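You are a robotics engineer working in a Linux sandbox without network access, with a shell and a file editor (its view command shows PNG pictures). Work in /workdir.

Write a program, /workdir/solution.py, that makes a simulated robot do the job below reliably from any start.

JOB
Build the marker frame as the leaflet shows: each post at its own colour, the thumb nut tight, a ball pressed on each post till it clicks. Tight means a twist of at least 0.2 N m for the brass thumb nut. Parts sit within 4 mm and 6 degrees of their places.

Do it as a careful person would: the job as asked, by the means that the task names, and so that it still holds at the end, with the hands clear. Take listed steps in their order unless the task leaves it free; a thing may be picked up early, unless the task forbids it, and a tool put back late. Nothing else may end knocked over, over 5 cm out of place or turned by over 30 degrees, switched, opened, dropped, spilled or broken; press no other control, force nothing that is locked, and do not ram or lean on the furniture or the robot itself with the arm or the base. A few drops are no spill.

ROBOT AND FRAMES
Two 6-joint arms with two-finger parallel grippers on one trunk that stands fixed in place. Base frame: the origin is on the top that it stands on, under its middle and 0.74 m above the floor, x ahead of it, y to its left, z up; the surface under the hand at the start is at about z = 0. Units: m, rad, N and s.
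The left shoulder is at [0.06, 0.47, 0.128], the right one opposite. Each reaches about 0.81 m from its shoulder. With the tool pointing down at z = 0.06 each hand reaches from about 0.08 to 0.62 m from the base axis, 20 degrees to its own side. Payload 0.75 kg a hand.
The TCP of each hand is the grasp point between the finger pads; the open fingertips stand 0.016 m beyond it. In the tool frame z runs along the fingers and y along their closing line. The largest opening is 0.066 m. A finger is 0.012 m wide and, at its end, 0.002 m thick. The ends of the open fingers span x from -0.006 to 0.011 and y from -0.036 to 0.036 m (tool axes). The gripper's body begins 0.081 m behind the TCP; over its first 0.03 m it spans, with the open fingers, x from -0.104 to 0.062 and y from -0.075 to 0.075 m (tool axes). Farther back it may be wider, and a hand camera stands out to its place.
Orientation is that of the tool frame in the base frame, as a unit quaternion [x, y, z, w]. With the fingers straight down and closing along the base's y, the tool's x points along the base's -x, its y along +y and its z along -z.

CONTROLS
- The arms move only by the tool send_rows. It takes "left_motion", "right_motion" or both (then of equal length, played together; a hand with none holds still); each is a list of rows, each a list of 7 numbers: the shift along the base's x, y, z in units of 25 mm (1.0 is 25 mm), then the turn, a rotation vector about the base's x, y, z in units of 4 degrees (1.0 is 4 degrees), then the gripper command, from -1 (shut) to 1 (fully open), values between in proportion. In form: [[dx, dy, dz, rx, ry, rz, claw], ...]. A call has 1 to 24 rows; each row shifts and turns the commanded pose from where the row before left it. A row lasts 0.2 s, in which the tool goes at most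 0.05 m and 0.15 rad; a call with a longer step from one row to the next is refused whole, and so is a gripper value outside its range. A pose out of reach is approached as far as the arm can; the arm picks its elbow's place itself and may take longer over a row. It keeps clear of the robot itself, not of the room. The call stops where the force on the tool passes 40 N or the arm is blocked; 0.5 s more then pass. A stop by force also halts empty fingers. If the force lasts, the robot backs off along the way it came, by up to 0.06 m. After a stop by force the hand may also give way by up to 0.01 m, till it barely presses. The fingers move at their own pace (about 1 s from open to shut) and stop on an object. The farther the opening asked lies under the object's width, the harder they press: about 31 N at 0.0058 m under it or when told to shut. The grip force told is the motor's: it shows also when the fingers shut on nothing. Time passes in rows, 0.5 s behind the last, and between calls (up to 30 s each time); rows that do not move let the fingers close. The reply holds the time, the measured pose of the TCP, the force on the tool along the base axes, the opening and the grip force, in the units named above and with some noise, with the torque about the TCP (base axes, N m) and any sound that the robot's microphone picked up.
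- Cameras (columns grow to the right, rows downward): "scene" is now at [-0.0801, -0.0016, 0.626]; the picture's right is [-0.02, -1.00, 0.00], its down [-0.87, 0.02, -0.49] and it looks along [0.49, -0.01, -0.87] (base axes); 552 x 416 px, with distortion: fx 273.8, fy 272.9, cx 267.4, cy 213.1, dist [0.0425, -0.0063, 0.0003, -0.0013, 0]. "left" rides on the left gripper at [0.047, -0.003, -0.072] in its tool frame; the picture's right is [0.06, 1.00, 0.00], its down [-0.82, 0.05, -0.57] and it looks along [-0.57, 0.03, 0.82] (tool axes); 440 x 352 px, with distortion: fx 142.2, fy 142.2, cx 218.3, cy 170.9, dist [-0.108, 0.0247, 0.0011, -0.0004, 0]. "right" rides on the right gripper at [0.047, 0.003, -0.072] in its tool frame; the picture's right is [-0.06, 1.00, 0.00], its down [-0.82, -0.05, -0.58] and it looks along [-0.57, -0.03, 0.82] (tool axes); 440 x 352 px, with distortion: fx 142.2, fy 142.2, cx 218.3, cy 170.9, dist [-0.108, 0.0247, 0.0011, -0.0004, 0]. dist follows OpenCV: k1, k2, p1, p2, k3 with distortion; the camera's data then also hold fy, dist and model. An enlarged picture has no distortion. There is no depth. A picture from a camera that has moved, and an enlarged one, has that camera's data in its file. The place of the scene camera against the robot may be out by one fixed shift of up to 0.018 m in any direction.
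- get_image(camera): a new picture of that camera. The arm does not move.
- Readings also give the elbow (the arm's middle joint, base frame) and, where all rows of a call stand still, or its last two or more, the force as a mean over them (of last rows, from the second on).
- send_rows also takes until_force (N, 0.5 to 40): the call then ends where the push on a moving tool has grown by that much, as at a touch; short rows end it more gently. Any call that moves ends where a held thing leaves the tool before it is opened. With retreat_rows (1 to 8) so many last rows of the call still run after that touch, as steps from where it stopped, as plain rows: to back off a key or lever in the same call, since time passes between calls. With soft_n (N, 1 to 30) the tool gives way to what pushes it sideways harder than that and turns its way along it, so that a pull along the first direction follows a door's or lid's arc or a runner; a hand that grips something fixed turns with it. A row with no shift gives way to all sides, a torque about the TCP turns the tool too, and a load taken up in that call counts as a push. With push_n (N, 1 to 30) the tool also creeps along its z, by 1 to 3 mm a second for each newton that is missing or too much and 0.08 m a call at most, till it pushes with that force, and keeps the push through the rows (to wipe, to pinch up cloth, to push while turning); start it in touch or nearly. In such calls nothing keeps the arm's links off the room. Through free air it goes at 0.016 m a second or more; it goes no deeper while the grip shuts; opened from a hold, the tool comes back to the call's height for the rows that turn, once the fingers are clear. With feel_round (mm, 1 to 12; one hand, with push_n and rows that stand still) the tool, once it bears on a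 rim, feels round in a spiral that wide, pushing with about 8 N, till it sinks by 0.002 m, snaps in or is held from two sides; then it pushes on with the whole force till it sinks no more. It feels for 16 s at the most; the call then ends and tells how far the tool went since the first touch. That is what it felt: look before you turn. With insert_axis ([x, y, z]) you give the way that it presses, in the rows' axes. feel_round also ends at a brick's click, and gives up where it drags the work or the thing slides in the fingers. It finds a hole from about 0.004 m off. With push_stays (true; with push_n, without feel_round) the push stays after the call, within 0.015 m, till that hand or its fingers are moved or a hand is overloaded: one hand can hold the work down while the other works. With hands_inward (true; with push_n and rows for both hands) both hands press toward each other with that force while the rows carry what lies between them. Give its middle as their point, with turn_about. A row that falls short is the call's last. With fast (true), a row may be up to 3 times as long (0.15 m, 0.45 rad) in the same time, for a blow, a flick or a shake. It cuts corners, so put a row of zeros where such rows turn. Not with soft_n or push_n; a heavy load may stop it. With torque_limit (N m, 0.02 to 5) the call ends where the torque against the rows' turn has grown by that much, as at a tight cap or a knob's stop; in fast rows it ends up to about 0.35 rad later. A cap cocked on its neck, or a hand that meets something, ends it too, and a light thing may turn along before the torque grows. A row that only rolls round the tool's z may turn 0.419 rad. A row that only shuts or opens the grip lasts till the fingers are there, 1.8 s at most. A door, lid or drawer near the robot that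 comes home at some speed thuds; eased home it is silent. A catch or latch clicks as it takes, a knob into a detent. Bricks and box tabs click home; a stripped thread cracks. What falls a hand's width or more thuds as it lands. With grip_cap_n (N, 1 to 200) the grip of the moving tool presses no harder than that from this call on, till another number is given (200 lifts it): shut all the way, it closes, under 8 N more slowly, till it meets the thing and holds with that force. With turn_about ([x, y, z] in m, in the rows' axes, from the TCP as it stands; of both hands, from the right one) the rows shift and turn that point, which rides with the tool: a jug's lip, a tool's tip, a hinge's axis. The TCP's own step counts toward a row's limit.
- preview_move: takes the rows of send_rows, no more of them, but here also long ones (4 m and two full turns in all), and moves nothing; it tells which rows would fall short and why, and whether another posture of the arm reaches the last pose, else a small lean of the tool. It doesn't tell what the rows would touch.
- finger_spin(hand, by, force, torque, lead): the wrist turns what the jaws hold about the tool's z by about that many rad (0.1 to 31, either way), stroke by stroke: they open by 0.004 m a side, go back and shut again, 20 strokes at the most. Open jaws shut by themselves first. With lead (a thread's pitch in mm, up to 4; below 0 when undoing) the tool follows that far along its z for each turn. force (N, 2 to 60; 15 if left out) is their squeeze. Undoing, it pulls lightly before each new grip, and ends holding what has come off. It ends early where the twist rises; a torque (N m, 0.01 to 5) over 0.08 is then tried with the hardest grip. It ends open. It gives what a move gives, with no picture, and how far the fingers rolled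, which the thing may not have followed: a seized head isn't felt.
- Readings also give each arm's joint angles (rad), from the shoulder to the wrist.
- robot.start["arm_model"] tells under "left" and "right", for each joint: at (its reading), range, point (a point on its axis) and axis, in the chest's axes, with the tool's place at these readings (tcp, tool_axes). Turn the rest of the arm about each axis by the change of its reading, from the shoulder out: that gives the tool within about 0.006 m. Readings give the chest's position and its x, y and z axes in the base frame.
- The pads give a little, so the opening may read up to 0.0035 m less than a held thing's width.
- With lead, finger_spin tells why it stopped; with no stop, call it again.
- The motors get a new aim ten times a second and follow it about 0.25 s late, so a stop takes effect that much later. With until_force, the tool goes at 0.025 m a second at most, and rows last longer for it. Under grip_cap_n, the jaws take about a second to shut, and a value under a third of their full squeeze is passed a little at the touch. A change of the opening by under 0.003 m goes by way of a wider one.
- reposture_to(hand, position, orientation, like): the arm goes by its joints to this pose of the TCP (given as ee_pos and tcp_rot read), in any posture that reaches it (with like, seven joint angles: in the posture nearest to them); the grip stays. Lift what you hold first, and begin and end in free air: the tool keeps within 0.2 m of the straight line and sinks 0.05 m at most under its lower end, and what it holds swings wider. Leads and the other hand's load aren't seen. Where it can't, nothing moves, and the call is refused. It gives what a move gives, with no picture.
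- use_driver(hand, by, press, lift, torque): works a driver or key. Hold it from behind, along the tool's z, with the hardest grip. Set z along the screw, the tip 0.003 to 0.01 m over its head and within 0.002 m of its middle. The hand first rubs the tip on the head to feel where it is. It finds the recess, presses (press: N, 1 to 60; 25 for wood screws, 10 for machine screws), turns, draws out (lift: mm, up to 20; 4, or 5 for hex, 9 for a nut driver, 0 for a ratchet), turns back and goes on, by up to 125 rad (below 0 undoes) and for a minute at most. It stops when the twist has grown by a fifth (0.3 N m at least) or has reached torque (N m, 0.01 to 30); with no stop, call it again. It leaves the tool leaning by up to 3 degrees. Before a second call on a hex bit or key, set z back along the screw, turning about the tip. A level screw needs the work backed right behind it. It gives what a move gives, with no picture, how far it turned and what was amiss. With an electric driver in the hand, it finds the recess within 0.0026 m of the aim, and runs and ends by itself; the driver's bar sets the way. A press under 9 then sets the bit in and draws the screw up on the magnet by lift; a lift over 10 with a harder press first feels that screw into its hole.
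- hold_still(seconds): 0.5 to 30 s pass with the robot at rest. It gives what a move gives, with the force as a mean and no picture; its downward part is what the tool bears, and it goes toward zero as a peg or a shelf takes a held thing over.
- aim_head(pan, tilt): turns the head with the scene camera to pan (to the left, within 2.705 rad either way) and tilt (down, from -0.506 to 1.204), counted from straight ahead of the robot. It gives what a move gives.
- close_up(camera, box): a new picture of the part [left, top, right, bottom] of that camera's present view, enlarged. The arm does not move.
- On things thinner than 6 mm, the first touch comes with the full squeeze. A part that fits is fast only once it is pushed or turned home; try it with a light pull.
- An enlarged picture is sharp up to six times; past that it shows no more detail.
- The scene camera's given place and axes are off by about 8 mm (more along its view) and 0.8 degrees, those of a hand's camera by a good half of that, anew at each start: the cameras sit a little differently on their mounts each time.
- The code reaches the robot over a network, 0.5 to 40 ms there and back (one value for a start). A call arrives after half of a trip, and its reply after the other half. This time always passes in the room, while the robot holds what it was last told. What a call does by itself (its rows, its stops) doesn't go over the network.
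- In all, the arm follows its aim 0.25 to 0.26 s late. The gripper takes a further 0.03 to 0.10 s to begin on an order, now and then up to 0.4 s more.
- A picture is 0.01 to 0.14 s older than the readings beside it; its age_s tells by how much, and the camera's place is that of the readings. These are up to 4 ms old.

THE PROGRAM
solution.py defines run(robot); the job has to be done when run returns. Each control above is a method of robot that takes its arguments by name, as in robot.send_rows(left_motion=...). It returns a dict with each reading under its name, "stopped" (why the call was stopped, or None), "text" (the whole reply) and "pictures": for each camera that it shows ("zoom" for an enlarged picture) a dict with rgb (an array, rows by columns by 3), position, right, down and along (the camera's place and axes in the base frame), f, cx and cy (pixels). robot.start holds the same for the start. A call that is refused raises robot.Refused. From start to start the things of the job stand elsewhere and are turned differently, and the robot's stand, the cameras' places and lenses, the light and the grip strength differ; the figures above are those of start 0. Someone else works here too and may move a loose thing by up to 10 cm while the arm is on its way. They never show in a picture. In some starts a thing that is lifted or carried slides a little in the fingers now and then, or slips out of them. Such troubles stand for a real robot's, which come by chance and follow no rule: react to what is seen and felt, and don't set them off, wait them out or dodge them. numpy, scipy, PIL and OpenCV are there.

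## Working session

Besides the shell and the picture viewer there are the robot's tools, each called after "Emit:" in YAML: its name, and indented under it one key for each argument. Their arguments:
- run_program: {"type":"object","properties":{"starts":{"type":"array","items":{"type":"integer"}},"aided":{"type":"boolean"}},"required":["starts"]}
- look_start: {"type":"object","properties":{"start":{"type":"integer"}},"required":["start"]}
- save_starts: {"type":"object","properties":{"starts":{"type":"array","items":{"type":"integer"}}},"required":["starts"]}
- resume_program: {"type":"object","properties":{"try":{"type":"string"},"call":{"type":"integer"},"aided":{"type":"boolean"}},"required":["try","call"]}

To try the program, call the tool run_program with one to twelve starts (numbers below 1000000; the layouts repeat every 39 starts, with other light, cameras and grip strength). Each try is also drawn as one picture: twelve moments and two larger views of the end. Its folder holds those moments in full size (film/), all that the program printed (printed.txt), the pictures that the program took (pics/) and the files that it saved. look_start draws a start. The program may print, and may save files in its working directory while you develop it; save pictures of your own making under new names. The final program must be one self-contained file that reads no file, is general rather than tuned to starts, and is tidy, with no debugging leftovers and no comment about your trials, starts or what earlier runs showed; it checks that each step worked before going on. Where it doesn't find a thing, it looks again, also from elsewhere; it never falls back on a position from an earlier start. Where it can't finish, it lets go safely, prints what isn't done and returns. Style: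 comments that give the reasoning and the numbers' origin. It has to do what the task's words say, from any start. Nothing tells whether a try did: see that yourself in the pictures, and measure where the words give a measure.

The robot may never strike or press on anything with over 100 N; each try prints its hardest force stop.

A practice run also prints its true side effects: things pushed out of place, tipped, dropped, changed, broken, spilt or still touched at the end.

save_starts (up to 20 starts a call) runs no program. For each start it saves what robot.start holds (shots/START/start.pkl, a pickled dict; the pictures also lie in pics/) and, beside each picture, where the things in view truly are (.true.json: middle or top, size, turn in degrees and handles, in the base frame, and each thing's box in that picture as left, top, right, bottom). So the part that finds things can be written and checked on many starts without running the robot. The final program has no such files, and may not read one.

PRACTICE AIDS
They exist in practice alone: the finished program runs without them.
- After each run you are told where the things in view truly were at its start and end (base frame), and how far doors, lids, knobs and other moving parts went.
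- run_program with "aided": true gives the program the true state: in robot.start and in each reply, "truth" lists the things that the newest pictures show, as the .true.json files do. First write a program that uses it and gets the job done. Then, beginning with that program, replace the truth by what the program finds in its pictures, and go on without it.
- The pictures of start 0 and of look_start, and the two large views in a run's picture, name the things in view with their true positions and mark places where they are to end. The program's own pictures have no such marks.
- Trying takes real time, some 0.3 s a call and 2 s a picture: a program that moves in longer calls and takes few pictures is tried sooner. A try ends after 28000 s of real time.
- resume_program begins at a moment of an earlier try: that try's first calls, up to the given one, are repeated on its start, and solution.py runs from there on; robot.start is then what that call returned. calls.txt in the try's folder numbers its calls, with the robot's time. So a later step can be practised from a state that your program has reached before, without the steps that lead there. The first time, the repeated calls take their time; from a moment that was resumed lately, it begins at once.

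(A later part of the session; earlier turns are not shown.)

Emit:
run_program:
  starts: [105,111,120,136,147,119,131,112,113,114,115,116]

```text
start 105: the program ran to its end; ended at 1107 s after 902 calls; force stops 0; side effects: none; picture: runs/035_start105/film.png
truly, at the start (base frame, m): marker plate middle [0.322, 0.014, 0.055], turned 98.0 degrees; bubble level middle [0.368, 0.214, 0.009], turned -10.0 degrees; cross bar middle [0.359, -0.305, 0.025], turned -115.0 degrees; medium blue post middle [0.189, 0.274, 0.04], turned -97.0 degrees; short yellow post middle [0.194, 0.319, 0.03], turned -97.0 degrees; long red post middle [0.273, 0.219, 0.05], turned -97.0 degrees; medium blue post middle [0.278, 0.264, 0.04], turned -97.0 degrees; short yellow post middle [0.184, 0.23, 0.03], turned -97.0 degrees; long red post middle [0.283, 0.309, 0.05], turned -97.0 degrees; brass thumb nut middle [0.249, -0.424, 0.007], turned -175.0 degrees; marker ball middle [0.151, -0.044, 0.015], turned -100.0 degrees; marker ball middle [0.145, -0.197, 0.015], turned 161.0 degrees; marker ball middle [0.226, -0.3, 0.025], turned -140.0 degrees; marker ball middle [0.277, -0.15, 0.025], turned -87.0 degrees; marker ball middle [0.28, -0.2, 0.025], turned -87.0 degrees; marker ball middle [0.282, -0.25, 0.025], turned -87.0 degrees
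truly, at the end (base frame, m): marker plate middle [0.322, 0.014, 0.055], turned 98.0 degrees; bubble level middle [0.313, 0.075, 0.023], turned -47.0 degrees; cross bar middle [0.359, -0.305, 0.025], turned -115.0 degrees; medium blue post middle [0.38, -0.053, 0.05], turned 138.0 degrees; short yellow post middle [0.194, 0.32, 0.03], turned -97.0 degrees; long red post middle [0.285, -0.067, 0.06], turned -74.0 degrees; medium blue post middle [0.274, 0.007, 0.05], turned 0.0 degrees; short yellow post middle [0.358, 0.095, 0.04], turned -88.0 degrees; long red post middle [0.283, 0.309, 0.05], turned -97.0 degrees; brass thumb nut middle [0.249, -0.424, 0.007], turned -175.0 degrees; marker ball middle [0.285, -0.067, 0.114], turned -106.0 degrees; marker ball middle [0.172, 0.024, 0.013], turned 100.0 degrees; marker ball middle [0.15, 0.082, 0.015], turned 156.0 degrees; marker ball middle [0.38, -0.053, 0.094], turned -63.0 degrees; marker ball middle [0.274, 0.007, 0.094], turned -82.0 degrees; marker ball middle [0.358, 0.095, 0.074], turned 147.0 degrees
Setback: the ball has not clicked
Setback: the ball has not clicked
Setback: the ball has not clicked
Setback: the right arm does not get the ball over its seat
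Setback: a move of the right arm was refused: row 1 steps farther than a row can; nothing moved
Setback: the right arm does not get the ball over its seat
Setback: a move of the right arm was refused: row 1 steps farther than a row can; nothing moved
Setback: the right arm does not get the ball over its seat
Setback: a move of the right arm was refused: row 1 steps farther than a row can; nothing moved
Not done: ball on the blue post at (-75, -48) mm on the plate; cross bar; thumb nut; red post at (96, 0) mm on the bar; yellow post at (-58, 0) mm on the bar; ball on the red post at (96, 0) mm on the bar; ball on the yellow post at (-58, 0) mm on the bar; tightening the nut

start 111: the program ran to its end; ended at 1578 s after 1366 calls; force stops 0; side effects: none; picture: runs/035_start111/film.png
truly, at the start (base frame, m): marker plate middle [0.293, -0.017, 0.055], turned 11.0 degrees; bubble level middle [0.146, 0.097, 0.009], turned 60.0 degrees; cross bar middle [0.418, -0.349, 0.024], turned -55.0 degrees; medium blue post middle [0.286, 0.316, 0.04], turned -120.0 degrees; short yellow post middle [0.308, 0.355, 0.03], turned -120.0 degrees; long red post middle [0.342, 0.233, 0.05], turned -120.0 degrees; medium blue post middle [0.364, 0.272, 0.04], turned -120.0 degrees; short yellow post middle [0.264, 0.277, 0.03], turned -120.0 degrees; long red post middle [0.386, 0.311, 0.05], turned -120.0 degrees; brass thumb nut middle [0.188, -0.349, 0.007], turned -97.0 degrees; marker ball middle [0.257, -0.19, 0.025], turned -82.0 degrees; marker ball middle [0.146, -0.158, 0.015], turned 161.0 degrees; marker ball middle [0.182, -0.217, 0.015], turned 31.0 degrees; marker ball middle [0.307, -0.184, 0.025], turned -82.0 degrees; marker ball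 middle [0.313, -0.233, 0.025], turned -82.0 degrees; marker ball middle [0.32, -0.283, 0.025], turned -82.0 degrees
truly, at the end (base frame, m): marker plate middle [0.293, -0.017, 0.055], turned 11.0 degrees; bubble level middle [0.353, -0.005, 0.023], turned -49.0 degrees; cross bar middle [0.311, -0.013, 0.099], turned 11.0 degrees; medium blue post middle [0.283, 0.03, 0.05], turned -169.0 degrees; short yellow post middle [0.375, -0.049, 0.04], turned 118.0 degrees; long red post middle [0.209, 0.016, 0.06], turned -94.0 degrees; medium blue post middle [0.228, -0.079, 0.05], turned 176.0 degrees; short yellow post middle [0.236, -0.028, 0.122], turned -169.0 degrees; long red post middle [0.386, 0.002, 0.142], turned -94.0 degrees; brass thumb nut middle [0.293, -0.017, 0.103], turned -11.0 degrees; marker ball middle [0.375, -0.049, 0.074], turned -55.0 degrees; marker ball middle [0.386, 0.002, 0.196], turned -174.0 degrees; marker ball middle [0.236, -0.028, 0.156], turned 38.0 degrees; marker ball middle [0.283, 0.03, 0.094], turned -40.0 degrees; marker ball middle [0.209, 0.016, 0.114], turned -87.0 degrees; marker ball middle [0.228, -0.079, 0.094], turned -7.0 degrees
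Setback: the ball has not clicked
Setback: the ball has swung in the fingers
Setback: the right arm was stopped: row 7 (row 7: the arm can't take that pose from this posture; short by 0.007 m and 0.017 rad)
Setback: the ball lies otherwise than it seemed from afar
The marker frame is built.

start 120: the program ran to its end; ended at 1828 s after 1344 calls; force stops 0; side effects: none; picture: runs/035_start120/film.png
truly, at the start (base frame, m): marker plate middle [0.342, 0.067, 0.055], turned -76.0 degrees; bubble level middle [0.065, 0.321, 0.009], turned 84.0 degrees; cross bar middle [0.143, 0.06, 0.015], turned -56.0 degrees; medium blue post middle [0.11, 0.297, 0.04], turned -85.0 degrees; short yellow post middle [0.106, 0.342, 0.03], turned -85.0 degrees; long red post middle [0.203, 0.26, 0.05], turned -85.0 degrees; medium blue post middle [0.199, 0.305, 0.04], turned -85.0 degrees; short yellow post middle [0.114, 0.252, 0.03], turned -85.0 degrees; long red post middle [0.195, 0.35, 0.05], turned -85.0 degrees; brass thumb nut middle [0.243, -0.312, 0.007], turned -156.0 degrees; marker ball middle [0.091, -0.082, 0.015], turned -123.0 degrees; marker ball middle [0.132, -0.165, 0.015], turned 91.0 degrees; marker ball middle [0.059, -0.153, 0.015], turned 10.0 degrees; marker ball middle [0.303, -0.088, 0.025], turned -90.0 degrees; marker ball middle [0.304, -0.138, 0.025], turned -90.0 degrees; marker ball middle [0.3, -0.214, 0.025], turned -90.0 degrees
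truly, at the end (base frame, m): marker plate middle [0.342, 0.067, 0.055], turned -76.0 degrees; bubble level middle [0.356, 0.006, 0.023], turned 61.0 degrees; cross bar middle [0.346, 0.049, 0.099], turned -76.0 degrees; medium blue post middle [0.277, 0.129, 0.05], turned -71.0 degrees; short yellow post middle [0.105, 0.343, 0.03], turned -85.0 degrees; long red post middle [0.37, 0.151, 0.06], turned -71.0 degrees; medium blue post middle [0.388, 0.078, 0.05], turned -12.0 degrees; short yellow post middle [0.313, -0.017, 0.04], turned -55.0 degrees; long red post middle [0.195, 0.351, 0.05], turned -85.0 degrees; brass thumb nut middle [0.04, -0.052, 0.007], turned 65.0 degrees; marker ball middle [0.388, 0.078, 0.094], turned -79.0 degrees; marker ball middle [0.132, -0.165, 0.015], turned 91.0 degrees; marker ball middle [0.277, 0.129, 0.094], turned 40.0 degrees; marker ball middle [0.37, 0.151, 0.114], turned -77.0 degrees; marker ball middle [0.242, -0.006, 0.011], turned -9.0 degrees; marker ball middle [0.313, -0.017, 0.074], turned -46.0 degrees
Setback: the ball has not clicked
Setback: the ball has not clicked
Setback: the fingers have lost the nut
Setback: the right arm was stopped: row 2 (row 2: the arm would meet the robot's body; short by 0.004 m and 0.0 rad)
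Setback: the right arm was stopped: row 16 (row 16: the arm would meet the robot's body; short by 0.006 m and 0.0 rad)
Setback: the right arm was stopped: row 16 (row 16: the arm would meet the robot's body; short by 0.003 m and 0.0 rad)
Setback: the right arm was stopped: row 14 (row 14: the arm would meet the robot's body; short by 0.003 m and 0.0 rad)
Setback: the right arm was stopped: row 16 (row 16: the arm would meet the robot's body; short by 0.009 m and 0.0 rad)
Setback: the right arm was stopped: row 14 (row 14: the arm would meet the robot's body; short by 0.008 m and 0.0 rad)
Setback: the right arm was stopped: row 16 (row 16: the arm would meet the robot's body; short by 0.008 m and 0.0 rad)
Not done: thumb nut; red post at (96, 0) mm on the bar; yellow post at (-58, 0) mm on the bar; ball on the red post at (96, 0) mm on the bar; ball on the yellow post at (-58, 0) mm on the bar; tightening the nut

start 136: the program ran to its end; ended at 1435 s after 1215 calls; force stops 0; side effects: none; picture: runs/035_start136/film.png
truly, at the start (base frame, m): marker plate middle [0.18, 0.018, 0.055], turned 149.0 degrees; bubble level middle [0.346, 0.158, 0.009], turned 118.0 degrees; cross bar middle [0.355, -0.122, 0.015], turned 92.0 degrees; medium blue post middle [0.192, 0.291, 0.04], turned -70.0 degrees; short yellow post middle [0.176, 0.333, 0.03], turned -70.0 degrees; long red post middle [0.292, 0.279, 0.05], turned -70.0 degrees; medium blue post middle [0.276, 0.322, 0.04], turned -70.0 degrees; short yellow post middle [0.207, 0.248, 0.03], turned -70.0 degrees; long red post middle [0.26, 0.364, 0.05], turned -70.0 degrees; brass thumb nut middle [0.079, -0.323, 0.007], turned 61.0 degrees; marker ball middle [0.055, -0.124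, 0.015], turned 2.0 degrees; marker ball middle [0.118, -0.182, 0.013], turned -41.0 degrees; marker ball middle [0.088, -0.247, 0.015], turned -89.0 degrees; marker ball middle [0.207, -0.129, 0.025], turned 158.0 degrees; marker ball middle [0.22, -0.2, 0.025], turned -90.0 degrees; marker ball middle [0.196, -0.263, 0.025], turned -64.0 degrees
truly, at the end (base frame, m): marker plate middle [0.18, 0.018, 0.055], turned 149.0 degrees; bubble level middle [0.127, 0.049, 0.023], turned -76.0 degrees; cross bar middle [0.164, 0.027, 0.099], turned 148.0 degrees; medium blue post middle [0.269, 0.02, 0.05], turned -71.0 degrees; short yellow post middle [0.229, -0.013, 0.122], turned 32.0 degrees; long red post middle [0.219, -0.062, 0.06], turned -98.0 degrees; medium blue post middle [0.155, -0.024, 0.05], turned -146.0 degrees; short yellow post middle [0.14, 0.097, 0.04], turned -87.0 degrees; long red post middle [0.099, 0.067, 0.142], turned -115.0 degrees; brass thumb nut middle [0.18, 0.018, 0.103], turned 169.0 degrees; marker ball middle [0.14, 0.097, 0.074], turned 46.0 degrees; marker ball middle [0.229, -0.013, 0.156], turned 93.0 degrees; marker ball middle [0.099, 0.067, 0.196], turned 164.0 degrees; marker ball middle [0.219, -0.062, 0.114], turned -127.0 degrees; marker ball middle [0.155, -0.024, 0.094], turned -31.0 degrees; marker ball middle [0.269, 0.02, 0.094], turned 28.0 degrees
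Setback: the ball has not clicked
The marker frame is built.

start 147: the program ran to its end; ended at 1420 s after 1323 calls; force stops 0; side effects: none; picture: runs/035_start147/film.png
truly, at the start (base frame, m): marker plate middle [0.197, 0.009, 0.055], turned -27.0 degrees; bubble level middle [0.416, 0.181, 0.009], turned 131.0 degrees; cross bar middle [0.071, -0.232, 0.015], turned 103.0 degrees; medium blue post middle [0.206, 0.261, 0.04], turned -83.0 degrees; short yellow post middle [0.2, 0.306, 0.03], turned -83.0 degrees; long red post middle [0.301, 0.227, 0.05], turned -83.0 degrees; medium blue post middle [0.295, 0.272, 0.04], turned -83.0 degrees; short yellow post middle [0.211, 0.216, 0.03], turned -83.0 degrees; long red post middle [0.29, 0.317, 0.05], turned -83.0 degrees; brass thumb nut middle [0.168, -0.254, 0.007], turned -64.0 degrees; marker ball middle [0.169, -0.185, 0.015], turned -53.0 degrees; marker ball middle [0.253, -0.197, 0.025], turned -96.0 degrees; marker ball middle [0.193, -0.239, 0.014], turned -168.0 degrees; marker ball middle [0.308, -0.153, 0.025], turned -96.0 degrees; marker ball middle [0.303, -0.203, 0.025], turned -96.0 degrees; marker ball middle [0.291, -0.302, 0.025], turned -132.0 degrees
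truly, at the end (base frame, m): marker plate middle [0.197, 0.009, 0.055], turned -27.0 degrees; bubble level middle [0.253, -0.019, 0.023], turned -16.0 degrees; cross bar middle [0.214, 0.0, 0.099], turned -27.0 degrees; medium blue post middle [0.219, 0.052, 0.05], turned -170.0 degrees; short yellow post middle [0.146, 0.035, 0.122], turned -108.0 degrees; long red post middle [0.152, 0.086, 0.06], turned -108.0 degrees; medium blue post middle [0.109, -0.001, 0.05], turned -108.0 degrees; short yellow post middle [0.243, -0.068, 0.04], turned -95.0 degrees; long red post middle [0.282, -0.035, 0.142], turned -154.0 degrees; brass thumb nut middle [0.197, 0.009, 0.103], turned -118.0 degrees; marker ball middle [0.109, -0.001, 0.094], turned -94.0 degrees; marker ball middle [0.243, -0.068, 0.074], turned -62.0 degrees; marker ball middle [0.146, 0.035, 0.156], turned -143.0 degrees; marker ball middle [0.152, 0.086, 0.114], turned -63.0 degrees; marker ball middle [0.219, 0.052, 0.094], turned -47.0 degrees; marker ball middle [0.282, -0.035, 0.196], turned 173.0 degrees
Setback: the ball has not clicked
Setback: the ball is not where it was seen
Setback: the ball lies otherwise than it seemed from afar
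The marker frame is built.

start 119: the program ran to its end; ended at 812 s after 673 calls; force stops 0; side effects: none; picture: runs/035_start119/film.png
truly, at the start (base frame, m): marker plate middle [0.286, 0.047, 0.055], turned -95.0 degrees; bubble level middle [0.363, 0.238, 0.009], turned -103.0 degrees; cross bar middle [0.419, -0.196, 0.015], turned -72.0 degrees; medium blue post middle [0.19, 0.303, 0.04], turned -80.0 degrees; short yellow post middle [0.182, 0.347, 0.03], turned -80.0 degrees; long red post middle [0.286, 0.275, 0.05], turned -80.0 degrees; medium blue post middle [0.278, 0.319, 0.04], turned -80.0 degrees; short yellow post middle [0.198, 0.259, 0.03], turned -80.0 degrees; long red post middle [0.27, 0.363, 0.05], turned -80.0 degrees; brass thumb nut middle [0.195, -0.327, 0.013], turned 175.0 degrees; marker ball middle [0.105, 0.026, 0.015], turned 20.0 degrees; marker ball middle [0.065, -0.156, 0.015], turned 115.0 degrees; marker ball middle [0.099, -0.27, 0.015], turned -152.0 degrees; marker ball middle [0.27, -0.132, 0.025], turned -93.0 degrees; marker ball middle [0.267, -0.182, 0.025], turned -93.0 degrees; marker ball middle [0.264, -0.232, 0.025], turned -93.0 degrees
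truly, at the end (base frame, m): marker plate middle [0.286, 0.047, 0.055], turned -95.0 degrees; bubble level middle [0.28, -0.015, 0.023], turned 10.0 degrees; cross bar middle [0.419, -0.196, 0.015], turned -72.0 degrees; medium blue post middle [0.245, 0.126, 0.05], turned -100.0 degrees; short yellow post middle [0.181, 0.349, 0.03], turned -80.0 degrees; long red post middle [0.341, 0.117, 0.06], turned -85.0 degrees; medium blue post middle [0.307, -0.02, 0.019], turned -8.0 degrees; short yellow post middle [0.231, -0.023, 0.04], turned -79.0 degrees; long red post middle [0.269, 0.364, 0.05], turned -80.0 degrees; brass thumb nut middle [0.195, -0.327, 0.013], turned 175.0 degrees; marker ball middle [0.341, 0.117, 0.114], turned 59.0 degrees; marker ball middle [0.11, -0.127, 0.015], turned 115.0 degrees; marker ball middle [0.099, -0.27, 0.015], turned -152.0 degrees; marker ball middle [0.27, -0.132, 0.025], turned -93.0 degrees; marker ball middle [0.267, -0.182, 0.025], turned -93.0 degrees; marker ball middle [0.264, -0.232, 0.025], turned -93.0 degrees
Setback: there is nothing under the ball to take it
Setback: no blue lies so that a hand can bring it to its place
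Setback: no blue lies so that a hand can bring it to its place
Setback: no blue lies so that a hand can bring it to its place
Setback: no blue lies so that a hand can bring it to its place
Setback: no blue lies so that a hand can bring it to its place
Setback: no blue lies so that a hand can bring it to its place
Setback: no blue lies so that a hand can bring it to its place
Setback: no blue lies so that a hand can bring it to its place
Not done: blue post at (0, 48) mm on the plate; ball on the blue post at (0, 48) mm on the plate; ball on the yellow post at (75, -48) mm on the plate; ball on the blue post at (-75, -48) mm on the plate; cross bar; thumb nut; red post at (96, 0) mm on the bar; yellow post at (-58, 0) mm on the bar; ball on the red post at (96, 0) mm on the bar; ball on the yellow post at (-58, 0) mm on the bar; tightening the nut

start 131: the program ran to its end; ended at 1494 s after 1307 calls; force stops 0; side effects: none; picture: runs/035_start131/film.png
truly, at the start (base frame, m): marker plate middle [0.345, 0.127, 0.055], turned -66.0 degrees; bubble level middle [0.272, 0.475, 0.009], turned -27.0 degrees; cross bar middle [0.403, -0.173, 0.022], turned -30.0 degrees; medium blue post middle [0.23, 0.375, 0.04], turned -90.0 degrees; short yellow post middle [0.23, 0.42, 0.03], turned -90.0 degrees; long red post middle [0.32, 0.33, 0.05], turned -90.0 degrees; medium blue post middle [0.32, 0.375, 0.04], turned -90.0 degrees; short yellow post middle [0.23, 0.33, 0.03], turned -90.0 degrees; long red post middle [0.32, 0.42, 0.05], turned -90.0 degrees; brass thumb nut middle [0.266, -0.307, 0.007], turned -126.0 degrees; marker ball middle [0.111, 0.046, 0.015], turned 176.0 degrees; marker ball middle [0.172, -0.11, 0.015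], turned -20.0 degrees; marker ball middle [0.244, -0.198, 0.025], turned -85.0 degrees; marker ball middle [0.285, -0.094, 0.025], turned -85.0 degrees; marker ball middle [0.29, -0.144, 0.025], turned -85.0 degrees; marker ball middle [0.294, -0.194, 0.025], turned -85.0 degrees
truly, at the end (base frame, m): marker plate middle [0.345, 0.127, 0.055], turned -66.0 degrees; bubble level middle [0.371, 0.07, 0.023], turned 177.0 degrees; cross bar middle [0.353, 0.11, 0.099], turned -66.0 degrees; medium blue post middle [0.271, 0.176, 0.05], turned 115.0 degrees; short yellow post middle [0.322, 0.18, 0.122], turned 113.0 degrees; long red post middle [0.359, 0.215, 0.06], turned -67.0 degrees; medium blue post middle [0.389, 0.147, 0.05], turned 8.0 degrees; short yellow post middle [0.332, 0.039, 0.04], turned -82.0 degrees; long red post middle [0.384, 0.04, 0.142], turned -97.0 degrees; brass thumb nut middle [0.345, 0.127, 0.103], turned -77.0 degrees; marker ball middle [0.389, 0.147, 0.094], turned -114.0 degrees; marker ball middle [0.332, 0.039, 0.074], turned 5.0 degrees; marker ball middle [0.322, 0.18, 0.156], turned -16.0 degrees; marker ball middle [0.359, 0.215, 0.114], turned -46.0 degrees; marker ball middle [0.271, 0.176, 0.094], turned -46.0 degrees; marker ball middle [0.384, 0.04, 0.196], turned 149.0 degrees
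Setback: the ball has not clicked
Setback: the bar is not where it was seen
The marker frame is built.

start 112: the program ran to its end; ended at 2835 s after 2007 calls; force stops 0; side effects: none; picture: runs/035_start112/film.png
truly, at the start (base frame, m): marker plate middle [0.227, 0.017, 0.055], turned -5.0 degrees; bubble level middle [0.157, 0.222, 0.009], turned 162.0 degrees; cross bar middle [0.417, -0.096, 0.015], turned 81.0 degrees; medium blue post middle [0.255, 0.251, 0.04], turned -73.0 degrees; short yellow post middle [0.242, 0.294, 0.03], turned -73.0 degrees; long red post middle [0.354, 0.234, 0.05], turned -73.0 degrees; medium blue post middle [0.341, 0.277, 0.04], turned -73.0 degrees; short yellow post middle [0.268, 0.208, 0.03], turned -73.0 degrees; long red post middle [0.328, 0.32, 0.05], turned -73.0 degrees; brass thumb nut middle [0.27, -0.29, 0.017], turned 138.0 degrees; marker ball middle [0.16, -0.135, 0.015], turned -163.0 degrees; marker ball middle [0.111, -0.198, 0.015], turned 175.0 degrees; marker ball middle [0.052, -0.197, 0.015], turned -117.0 degrees; marker ball middle [0.3, -0.099, 0.025], turned -8.0 degrees; marker ball middle [0.28, -0.172, 0.025], turned -92.0 degrees; marker ball middle [0.278, -0.222, 0.025], turned -92.0 degrees
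truly, at the end (base frame, m): marker plate middle [0.227, 0.017, 0.055], turned -5.0 degrees; bubble level middle [0.289, 0.011, 0.023], turned -9.0 degrees; cross bar middle [0.246, 0.015, 0.099], turned -5.0 degrees; medium blue post middle [0.148, -0.025, 0.05], turned -79.0 degrees; short yellow post middle [0.17, 0.022, 0.122], turned -109.0 degrees; long red post middle [0.322, 0.008, 0.142], turned -95.0 degrees; medium blue post middle [0.232, 0.065, 0.05], turned -123.0 degrees; short yellow post middle [0.298, -0.038, 0.04], turned -63.0 degrees; long red post middle [0.157, 0.071, 0.06], turned -109.0 degrees; brass thumb nut middle [0.227, 0.017, 0.103], turned -101.0 degrees; marker ball middle [0.232, 0.065, 0.094], turned -138.0 degrees; marker ball middle [0.17, 0.022, 0.156], turned 110.0 degrees; marker ball middle [0.322, 0.008, 0.196], turned 85.0 degrees; marker ball middle [0.157, 0.071, 0.114], turned 62.0 degrees; marker ball middle [0.298, -0.038, 0.074], turned -113.0 degrees; marker ball middle [0.148, -0.025, 0.094], turned -22.0 degrees
Setback: the ball lies otherwise than it seemed from afar
Setback: the ball has not clicked
Setback: no ball is to be found
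Setback: no ball is to be found
Setback: no ball is to be found
Setback: no ball lies so that a hand can bring it to its place
Setback: no ball is to be found
Setback: no ball is to be found
Not done: ball on the yellow post at (-58, 0) mm on the bar

start 113: the program ran to its end; ended at 1359 s after 1279 calls; force stops 0; side effects: none; picture: runs/035_start113/film.png
truly, at the start (base frame, m): marker plate middle [0.212, 0.07, 0.055], turned -122.0 degrees; bubble level middle [0.38, 0.273, 0.009], turned 114.0 degrees; cross bar middle [0.429, -0.114, 0.015], turned 115.0 degrees; medium blue post middle [0.208, 0.332, 0.04], turned -89.0 degrees; short yellow post middle [0.207, 0.377, 0.03], turned -89.0 degrees; long red post middle [0.298, 0.288, 0.05], turned -89.0 degrees; medium blue post middle [0.298, 0.333, 0.04], turned -89.0 degrees; short yellow post middle [0.208, 0.287, 0.03], turned -89.0 degrees; long red post middle [0.297, 0.378, 0.05], turned -89.0 degrees; brass thumb nut middle [0.246, -0.346, 0.007], turned 162.0 degrees; marker ball middle [0.12, -0.109, 0.015], turned -170.0 degrees; marker ball middle [0.142, -0.205, 0.015], turned -46.0 degrees; marker ball middle [0.22, -0.2, 0.025], turned -90.0 degrees; marker ball middle [0.286, -0.078, 0.025], turned -21.0 degrees; marker ball middle [0.27, -0.15, 0.025], turned -90.0 degrees; marker ball middle [0.27, -0.2, 0.025], turned -90.0 degrees
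truly, at the end (base frame, m): marker plate middle [0.212, 0.07, 0.055], turned -122.0 degrees; bubble level middle [0.18, 0.017, 0.023], turned 22.0 degrees; cross bar middle [0.203, 0.053, 0.099], turned -122.0 degrees; medium blue post middle [0.211, 0.158, 0.05], turned -122.0 degrees; short yellow post middle [0.243, 0.118, 0.122], turned -121.0 degrees; long red post middle [0.293, 0.108, 0.06], turned -91.0 degrees; medium blue post middle [0.253, 0.044, 0.05], turned -45.0 degrees; short yellow post middle [0.132, 0.031, 0.04], turned -105.0 degrees; long red post middle [0.162, -0.011, 0.142], turned -150.0 degrees; brass thumb nut middle [0.212, 0.07, 0.103], turned -4.0 degrees; marker ball middle [0.253, 0.044, 0.094], turned -140.0 degrees; marker ball middle [0.243, 0.118, 0.156], turned 71.0 degrees; marker ball middle [0.162, -0.011, 0.196], turned -48.0 degrees; marker ball middle [0.293, 0.108, 0.114], turned -52.0 degrees; marker ball middle [0.132, 0.031, 0.074], turned -62.0 degrees; marker ball middle [0.211, 0.158, 0.094], turned 163.0 degrees
Setback: the ball has not clicked
The marker frame is built.

start 114: the program ran to its end; ended at 1709 s after 1307 calls; force stops 0; side effects: none; picture: runs/035_start114/film.png
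truly, at the start (base frame, m): marker plate middle [0.26, 0.04, 0.055], turned -102.0 degrees; bubble level middle [0.142, 0.065, 0.009], turned 83.0 degrees; cross bar middle [0.4, 0.106, 0.015], turned 93.0 degrees; medium blue post middle [0.186, 0.285, 0.04], turned -72.0 degrees; short yellow post middle [0.172, 0.327, 0.03], turned -72.0 degrees; long red post middle [0.285, 0.27, 0.05], turned -72.0 degrees; medium blue post middle [0.271, 0.312, 0.04], turned -72.0 degrees; short yellow post middle [0.199, 0.242, 0.03], turned -72.0 degrees; long red post middle [0.257, 0.355, 0.05], turned -72.0 degrees; brass thumb nut middle [0.279, -0.381, 0.007], turned 6.0 degrees; marker ball middle [0.104, -0.164, 0.015], turned 154.0 degrees; marker ball middle [0.28, -0.179, 0.025], turned -117.0 degrees; marker ball middle [0.16, -0.3, 0.015], turned 35.0 degrees; marker ball middle [0.338, -0.127, 0.025], turned -104.0 degrees; marker ball middle [0.324, -0.202, 0.025], turned -117.0 degrees; marker ball middle [0.31, -0.272, 0.025], turned -149.0 degrees
truly, at the end (base frame, m): marker plate middle [0.26, 0.04, 0.055], turned -102.0 degrees; bubble level middle [0.247, -0.021, 0.023], turned 87.0 degrees; cross bar middle [0.257, 0.022, 0.099], turned -101.0 degrees; medium blue post middle [0.228, 0.122, 0.05], turned -69.0 degrees; short yellow post middle [0.271, 0.096, 0.122], turned 156.0 degrees; long red post middle [0.322, 0.103, 0.06], turned -85.0 degrees; medium blue post middle [0.307, 0.03, 0.05], turned -25.0 degrees; short yellow post middle [0.198, -0.024, 0.04], turned -84.0 degrees; long red post middle [0.242, -0.054, 0.142], turned -22.0 degrees; brass thumb nut middle [0.26, 0.04, 0.103], turned -175.0 degrees; marker ball middle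 [0.242, -0.054, 0.196], turned -24.0 degrees; marker ball middle [0.307, 0.03, 0.094], turned -39.0 degrees; marker ball middle [0.271, 0.096, 0.156], turned 145.0 degrees; marker ball middle [0.322, 0.103, 0.114], turned 155.0 degrees; marker ball middle [0.198, -0.024, 0.074], turned -68.0 degrees; marker ball middle [0.228, 0.122, 0.094], turned -58.0 degrees
Setback: the ball has not clicked
Setback: the ball lies otherwise than it seemed from afar
Setback: the ball lies otherwise than it seemed from afar
Setback: the ball has not clicked
Setback: the ball lies otherwise than it seemed from afar
Setback: the ball lies otherwise than it seemed from afar
The marker frame is built.

start 115: the program ran to its end; ended at 947 s after 834 calls; force stops 0; side effects: none; picture: runs/035_start115/film.png
truly, at the start (base frame, m): marker plate middle [0.337, 0.096, 0.055], turned 158.0 degrees; bubble level middle [0.168, 0.227, 0.009], turned -2.0 degrees; cross bar middle [0.426, -0.286, 0.021], turned 134.0 degrees; medium blue post middle [0.3, 0.327, 0.04], turned -74.0 degrees; short yellow post middle [0.288, 0.37, 0.03], turned -74.0 degrees; long red post middle [0.399, 0.308, 0.05], turned -74.0 degrees; medium blue post middle [0.387, 0.351, 0.04], turned -74.0 degrees; short yellow post middle [0.312, 0.284, 0.03], turned -74.0 degrees; long red post middle [0.375, 0.394, 0.05], turned -74.0 degrees; brass thumb nut middle [0.107, -0.216, 0.007], turned -96.0 degrees; marker ball middle [0.142, -0.09, 0.015], turned -67.0 degrees; marker ball middle [0.236, -0.195, 0.025], turned -81.0 degrees; marker ball middle [0.073, -0.096, 0.015], turned -80.0 degrees; marker ball middle [0.151, -0.016, 0.015], turned 141.0 degrees; marker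 ball middle [0.285, -0.187, 0.025], turned -81.0 degrees; marker ball middle [0.293, -0.236, 0.025], turned -81.0 degrees
truly, at the end (base frame, m): marker plate middle [0.337, 0.096, 0.055], turned 158.0 degrees; bubble level middle [0.279, 0.12, 0.023], turned -26.0 degrees; cross bar middle [0.426, -0.286, 0.021], turned 134.0 degrees; medium blue post middle [0.319, 0.052, 0.05], turned -135.0 degrees; short yellow post middle [0.287, 0.372, 0.03], turned -75.0 degrees; long red post middle [0.398, 0.308, 0.05], turned -75.0 degrees; medium blue post middle [0.424, 0.113, 0.05], turned -68.0 degrees; short yellow post middle [0.286, 0.169, 0.04], turned -98.0 degrees; long red post middle [0.388, 0.024, 0.06], turned -127.0 degrees; brass thumb nut middle [0.107, -0.216, 0.007], turned -96.0 degrees; marker ball middle [0.388, 0.024, 0.114], turned -44.0 degrees; marker ball middle [0.066, 0.195, 0.012], turned 33.0 degrees; marker ball middle [0.073, -0.096, 0.015], turned -80.0 degrees; marker ball middle [0.319, 0.052, 0.094], turned 158.0 degrees; marker ball middle [0.285, -0.187, 0.025], turned -80.0 degrees; marker ball middle [0.293, -0.237, 0.025], turned -80.0 degrees
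Setback: the ball has not clicked
Setback: the ball has not clicked
Setback: the right arm does not get the ball over its seat
Setback: a move of the right arm was refused: row 1 steps farther than a row can; nothing moved
Setback: the right arm does not get the ball over its seat
Setback: a move of the right arm was refused: row 1 steps farther than a row can; nothing moved
Setback: a move of the right arm was refused: row 1 steps farther than a row can; nothing moved
Setback: the right arm does not get the ball over its seat
Setback: a move of the right arm was refused: row 1 steps farther than a row can; nothing moved
Not done: ball on the blue post at (0, 48) mm on the plate; ball on the yellow post at (75, -48) mm on the plate; ball on the blue post at (-75, -48) mm on the plate; cross bar; thumb nut; red post at (96, 0) mm on the bar; yellow post at (-58, 0) mm on the bar; ball on the red post at (96, 0) mm on the bar; ball on the yellow post at (-58, 0) mm on the bar; tightening the nut

start 116: the program ran to its end; ended at 1200 s after 1144 calls; force stops 0; side effects: none; picture: runs/035_start116/film.png
truly, at the start (base frame, m): marker plate middle [0.258, 0.028, 0.055], turned -86.0 degrees; bubble level middle [0.398, 0.029, 0.009], turned 174.0 degrees; cross bar middle [0.42, -0.31, 0.02], turned -73.0 degrees; medium blue post middle [0.16, 0.271, 0.04], turned -63.0 degrees; short yellow post middle [0.14, 0.312, 0.03], turned -63.0 degrees; long red post middle [0.261, 0.271, 0.05], turned -63.0 degrees; medium blue post middle [0.241, 0.312, 0.04], turned -63.0 degrees; short yellow post middle [0.18, 0.231, 0.03], turned -63.0 degrees; long red post middle [0.221, 0.352, 0.05], turned -63.0 degrees; brass thumb nut middle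 [0.299, -0.35, 0.017], turned 105.0 degrees; marker ball middle [0.142, -0.118, 0.015], turned -15.0 degrees; marker ball middle [0.06, -0.098, 0.015], turned -71.0 degrees; marker ball middle [0.116, -0.186, 0.015], turned 128.0 degrees; marker ball middle [0.236, -0.115, 0.015], turned -132.0 degrees; marker ball middle [0.304, -0.23, 0.025], turned -95.0 degrees; marker ball middle [0.299, -0.28, 0.025], turned -95.0 degrees
truly, at the end (base frame, m): marker plate middle [0.258, 0.029, 0.055], turned -86.0 degrees; bubble level middle [0.262, -0.033, 0.023], turned -169.0 degrees; cross bar middle [0.259, 0.01, 0.099], turned -86.0 degrees; medium blue post middle [0.205, 0.1, 0.05], turned -76.0 degrees; short yellow post middle [0.254, 0.086, 0.122], turned 180.0 degrees; long red post middle [0.301, 0.107, 0.06], turned -73.0 degrees; medium blue post middle [0.306, 0.031, 0.05], turned -13.0 degrees; short yellow post middle [0.214, -0.05, 0.04], turned -78.0 degrees; long red post middle [0.264, -0.066, 0.142], turned 137.0 degrees; brass thumb nut middle [0.258, 0.029, 0.103], turned 36.0 degrees; marker ball middle [0.301, 0.107, 0.114], turned 4.0 degrees; marker ball middle [0.214, -0.05, 0.074], turned -69.0 degrees; marker ball middle [0.254, 0.086, 0.156], turned -4.0 degrees; marker ball middle [0.306, 0.031, 0.094], turned -157.0 degrees; marker ball middle [0.264, -0.066, 0.196], turned -45.0 degrees; marker ball middle [0.205, 0.1, 0.094], turned -150.0 degrees
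The marker frame is built.
```

```bash
cd /workdir; grep -n "FAULT" runs/035_*/log.txt | cut -c1-110 | sed 's/runs.035_//'; grep -A200 -m1 FAULT runs/035_start105/log.txt | grep -v "survey\|sight_seat\| o[0-9]*$" | cut -c1-170 | head -5;  grep -A200 -m1 FAULT runs/035_start115/log.txt | grep -v "survey\|sight_seat" | cut -c1-170 | head -70
```

```text
start105/log.txt:142: 422 #370  FAULT cock 8.476750343673075 [ 1.  -0.  -0.2]
start105/log.txt:225: 643 #559  FAULT cock 7.412444890709154 [ 1.  -0.  -0.2]
start111/log.txt:199: 602 #553  FAULT cock 8.408399981000066 [-1.   0.   0.2]
start111/log.txt:421:1179 #1086  FAULT cock 9.862229878929352 [-1.  -0.   0.2]
start112/log.txt:181: 556 #514  FAULT cock 9.706294485785271 [0. 1. 0.]
start112/log.txt:434:1236 #1132  FAULT cock 7.853548545113584 [-1.  -0.   0.2]
start113/log.txt:142: 424 #415  FAULT cock 8.812044914843229 [ 0.9 -0.  -0.4]
start113/log.txt:417:1203 #1130  FAULT cock 8.981920915904979 [-1.  -0.   0.2]
start114/log.txt:199: 598 #505  FAULT cock 9.136030923295767 [-0.9 -0.   0.4]
start114/log.txt:418:1378 #1082  FAULT cock 8.279550581684102 [-0.9 -0.   0.4]
start115/log.txt:161: 490 #467  FAULT cock 7.767929493467231 [-1.  -0.   0.2]
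start116/log.txt:161: 484 #482  FAULT cock 8.245981028280474 [ 1.   0.  -0.2]
start116/log.txt:190: 563 #558  FAULT cock 7.236543667398529 [0. 1. 0.]
start119/log.txt:173: 518 #450  FAULT cock 9.624860551197509 [-0.9 -0.   0.4]
start120/log.txt:164: 501 #465  FAULT cock 6.561008186721985 [-0.9 -0.   0.4]
start120/log.txt:228: 663 #625  FAULT cock 9.600978685902088 [ 0. -1.  0.]
start131/log.txt:181: 581 #539  FAULT cock 7.5533723906434584 [-0.9  0.   0.4]
start131/log.txt:226: 699 #649  FAULT cock 8.462737582835643 [-0.  1. -0.]
start136/log.txt:178: 622 #514  FAULT cock 6.300396608975589 [-1.   0.   0.2]
start136/log.txt:226: 759 #632  FAULT cock 9.113027838848947 [-1.  -0.   0.2]
start147/log.txt:142: 451 #441  FAULT cock 9.251751310339221 [ 1.  -0.  -0.2]
start147/log.txt:230: 680 #663  FAULT cock 7.210575867402566 [-1.  -0.   0.2]
 422 #370  FAULT cock 8.476750343673075 [ 1.  -0.  -0.2]
 428 #379  mouth [ 1.4  1.4  7.4  0.5 -0.4  0. ] 9.6
 431 #380  {'push_n': 8} F [1.4, 1.8, 4.9] T [-0.16, 0.11, 0.08] w 0.0222 []
 432 #383  same sup 0.74 n 64
 435 #384  {'push_n': 13} F [2.6, 2.8, 14.3] T [-0.15, -0.09, 0.04] w 0.0222 []
 490 #467  FAULT cock 7.767929493467231 [-1.  -0.   0.2]
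 496 #474  mouth [ 0.8 -1.6  6.6 -0.6 -0.4  0. ] 7.6
 499 #475  {'push_n': 8} F [0.9, -1.5, 9.6] T [0.16, -0.08, -0.03] w 0.0224 []
 500 #478  same sup 0.84 n 73
 500 #478  check_hold ball[321  50  96] t1 sup 0.84 n 73 [-0.1  0.1  0.1 -0.   0.  -0. ] o085
 500 #478  check_hold ball[321  50  96] t8 sup 0.96 n 89 [-0.1  0.1  0.1 -3.4  6.7 -0.1] o086
 503 #479  {'push_n': 13} F [2.7, -3.0, 15.5] T [0.31, -0.03, -0.11] w 0.0224 []
 505 #480  {'push_n': 1} F [-1.2, 2.0, 4.0] T [0.05, 0.06, 0.0] w 0.0224 []
 505 #480  home True [ 1.3  1.8 -0.1 -3.5  6.8 -0. ]
 508 #482  PRINT Setback: the ball has not clicked
 517 #497  o088
 517 #497  PLAN ball on the blue post at (0, 48) mm on the plate left cost 0.1 ball[318  51  96] t0 lean 12 
 530 #503  take ball[318  51  96] t0 sup 0.87 n 58 [-0.5 -0.1  0.2  0.   0.   0. ] o089
 536 #510  take ball[318  51  95] t1 sup 0.94 n 145 [ 0.  -0.2 -0.4 -0.7 -0.3  0. ] o090
 536 #510  same sup 0.98 n 86
 539 #513  {} F [4.8, -6.8, 0.5] T [-0.01, 0.1, 0.01] w 0.0224 ['heard: snap']
 542 #516  same sup 0.93 n 89
 542 #516  check_hold ball[318  51 122] t1 sup 0.95 n 91 [-0.  -0.2  0.1 -0.  -0.1  0. ] o091
 542 #516  check_hold ball[318  51 123] t2 sup 0.94 n 89 [-0.1 -0.1  0.2 -0.4 -0.8  0. ] o092
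 542 #516  held w 22.4 29.7 [ 0.3  0.  -0.6 -0.   0.1  0. ]
 544 #520  same sup 0.92 n 83
 544 #520  check_hold ball[318  52 150] t0 sup 0.93 n 84 [-0.1 -0.2  0.2 -0.  -0.1  0. ] o093
 544 #520  check_hold ball[318  52 150] t1 sup 0.94 n 83 [-0.1 -0.1  0.3 -0.5 -1.   0. ] o094
 552 #529  mouth [-0.6 -0.   4.  -0.3 -0.1  0. ] 2.9
 554 #530  {'push_n': 8} F [-0.7, -0.7, 8.8] T [-0.09, -0.1, 0.0] w 0.0224 []
 555 #533  same sup 0.96 n 91
 555 #533  check_hold ball[318  50  96] t1 sup 0.96 n 92 [-0.1  0.   0.5  0.2 -0.   0. ] o097
 555 #533  check_hold ball[318  49  96] t0 sup 0.96 n 91 [-0.1 -0.2  0.3  1.3 -0.   0. ] o098
 558 #534  {'push_n': 13} F [0.7, -1.7, 16.6] T [0.31, 0.12, -0.09] w 0.0224 []
 561 #535  {'push_n': 1} F [0.0, -0.4, 4.5] T [0.06, 0.16, 0.03] w 0.0224 []
 561 #535  home True [-0.3 -0.2 -0.8 -0.5 -0.4  0. ]
 563 #537  PRINT Setback: the ball has not clicked
 573 #552  o100
 708 #619  PLAN ball on the blue post at (0, 48) mm on the plate right cost 1.4 ball[ 231 -194   27] t0 lean 22 
 721 #624  take ball[ 234 -195   28] t1 sup 0.96 n 77 [ 2.5 -0.2  0.5  0.1 -1.  -0. ] o101
 725 #629  take ball[ 234 -194   28] t1 sup 0.98 n 185 [ 0.1  0.   0.1 -0.1 -0.3 -0. ] o102
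 725 #629  same sup 0.98 n 106
 730 #634  same sup 0.86 n 94
 730 #634  check_hold ball[ 234 -194   53] t1 sup 0.86 n 94 [ 0.8  0.1  0.2 -0.1 -0.1 -0. ] o103
 730 #634  check_hold ball[ 233 -194   53] t2 sup 0.86 n 94 [ 0.6  0.1  0.3 -0.6 -0.9 -0. ] o104
 730 #634  held w 22.4 29.2 [ 0.6  0.   0.2  0.1  0.2 -0. ]
 739 #642  same sup 0.80 n 70
 739 #642  check_hold ball[318  53 146] t0 sup 0.86 n 75 [ 0.2  0.8  0.1  0.  -0.1  0. ] o105
 739 #642  check_hold ball[318  53 146] t1 sup 0.84 n 73 [ 0.2  0.8  0.1  0.6 -0.9  0. ] o106
 748 #649  mouth [ 2.4  5.3 27.1  2.9 -1.6 -0. ] 25.5
 750 #650  {'push_n': 8} F [-2.0, -4.5, 11.5] T [0.18, -0.14, 0.05] w 0.0224 []
 753 #651  {'push_n': 1} F [-3.1, -6.6, 3.8] T [0.21, -0.11, 0.01] w 0.0224 []
 753 #651  home False [-2.6 -3.  27.2 -1.1  0.6  0. ]
 757 #657  same sup 0.18 n 16
 757 #657  check_hold ball[319  52 150] t1 sup 0.82 n 73 [-0.   0.2  1.9 -0.2 -0.   0. ] o109
 757 #657  check_hold ball[319  52 150] t3 sup 0.86 n 76 [ 0.1  0.6  1.6 -2.8  0.5  0. ] o110
 763 #663  PRINT Setback: the right arm does not get the ball over its seat
 763 #663  PRINT Setback: a move of the right arm was refused: row 1 steps farther than a row can; nothing moved
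 769 #678  o113
 781 #684  same sup 0.50 n 55
 781 #684  check_hold ball[190 123  41] t0 sup 0.66 n 74 [-0.2 -0.2  0.8 -0.2  0.   0. ] o114
 781 #684  check_hold ball[190 123  40] t5 sup 0.89 n 102 [ 0.   0.4  0.5 -4.7  1.5  0. ] o115
 799 #704  o116
 799 #704  PLAN ball on the blue post at (0, 48) mm on the plate right cost 1.0 ball[190 122  17] t0 lean 22 
 817 #712  take ball[189 121  17] t1 sup 0.86 n 70 [-1.  -1.9 -0.5  1.1 -0.  -0. ] o117
 823 #719  take ball[189 121  17] t1 sup 0.93 n 176 [-0.   0.   0.1  0.4 -0.2 -0. ] o118
 823 #719  same sup 0.96 n 105
 828 #725  same sup 0.83 n 90
 828 #725  check_hold ball[190 121  39] t1 sup 0.84 n 91 [-0.2  0.1 -0.4  0.1 -0.  -0. ] o119
 828 #725  check_hold ball[190 121  39] t2 sup 0.85 n 92 [-0.2  0.  -0.4  0.4 -0.2 -0. ] o120
 828 #725  held w 22.4 29.3 [ 1.   0.   1.  -0.1  0.   0. ]
 832 #729  same sup 0.92 n 76
 832 #729  check_hold ball[321  54 149] t0 sup 0.90 n 74 [-0.1  0.1 -0.4  0.1  0.   0. ] o121
 832 #729  check_hold ball[321  54 150] t1 sup 0.89 n 71 [-0.2  0.  -0.3  0.8 -0.2 -0. ] o122
 841 #736  mouth [ 0.9  6.  27.1  2.9 -1.2 -0. ] 26.9
```

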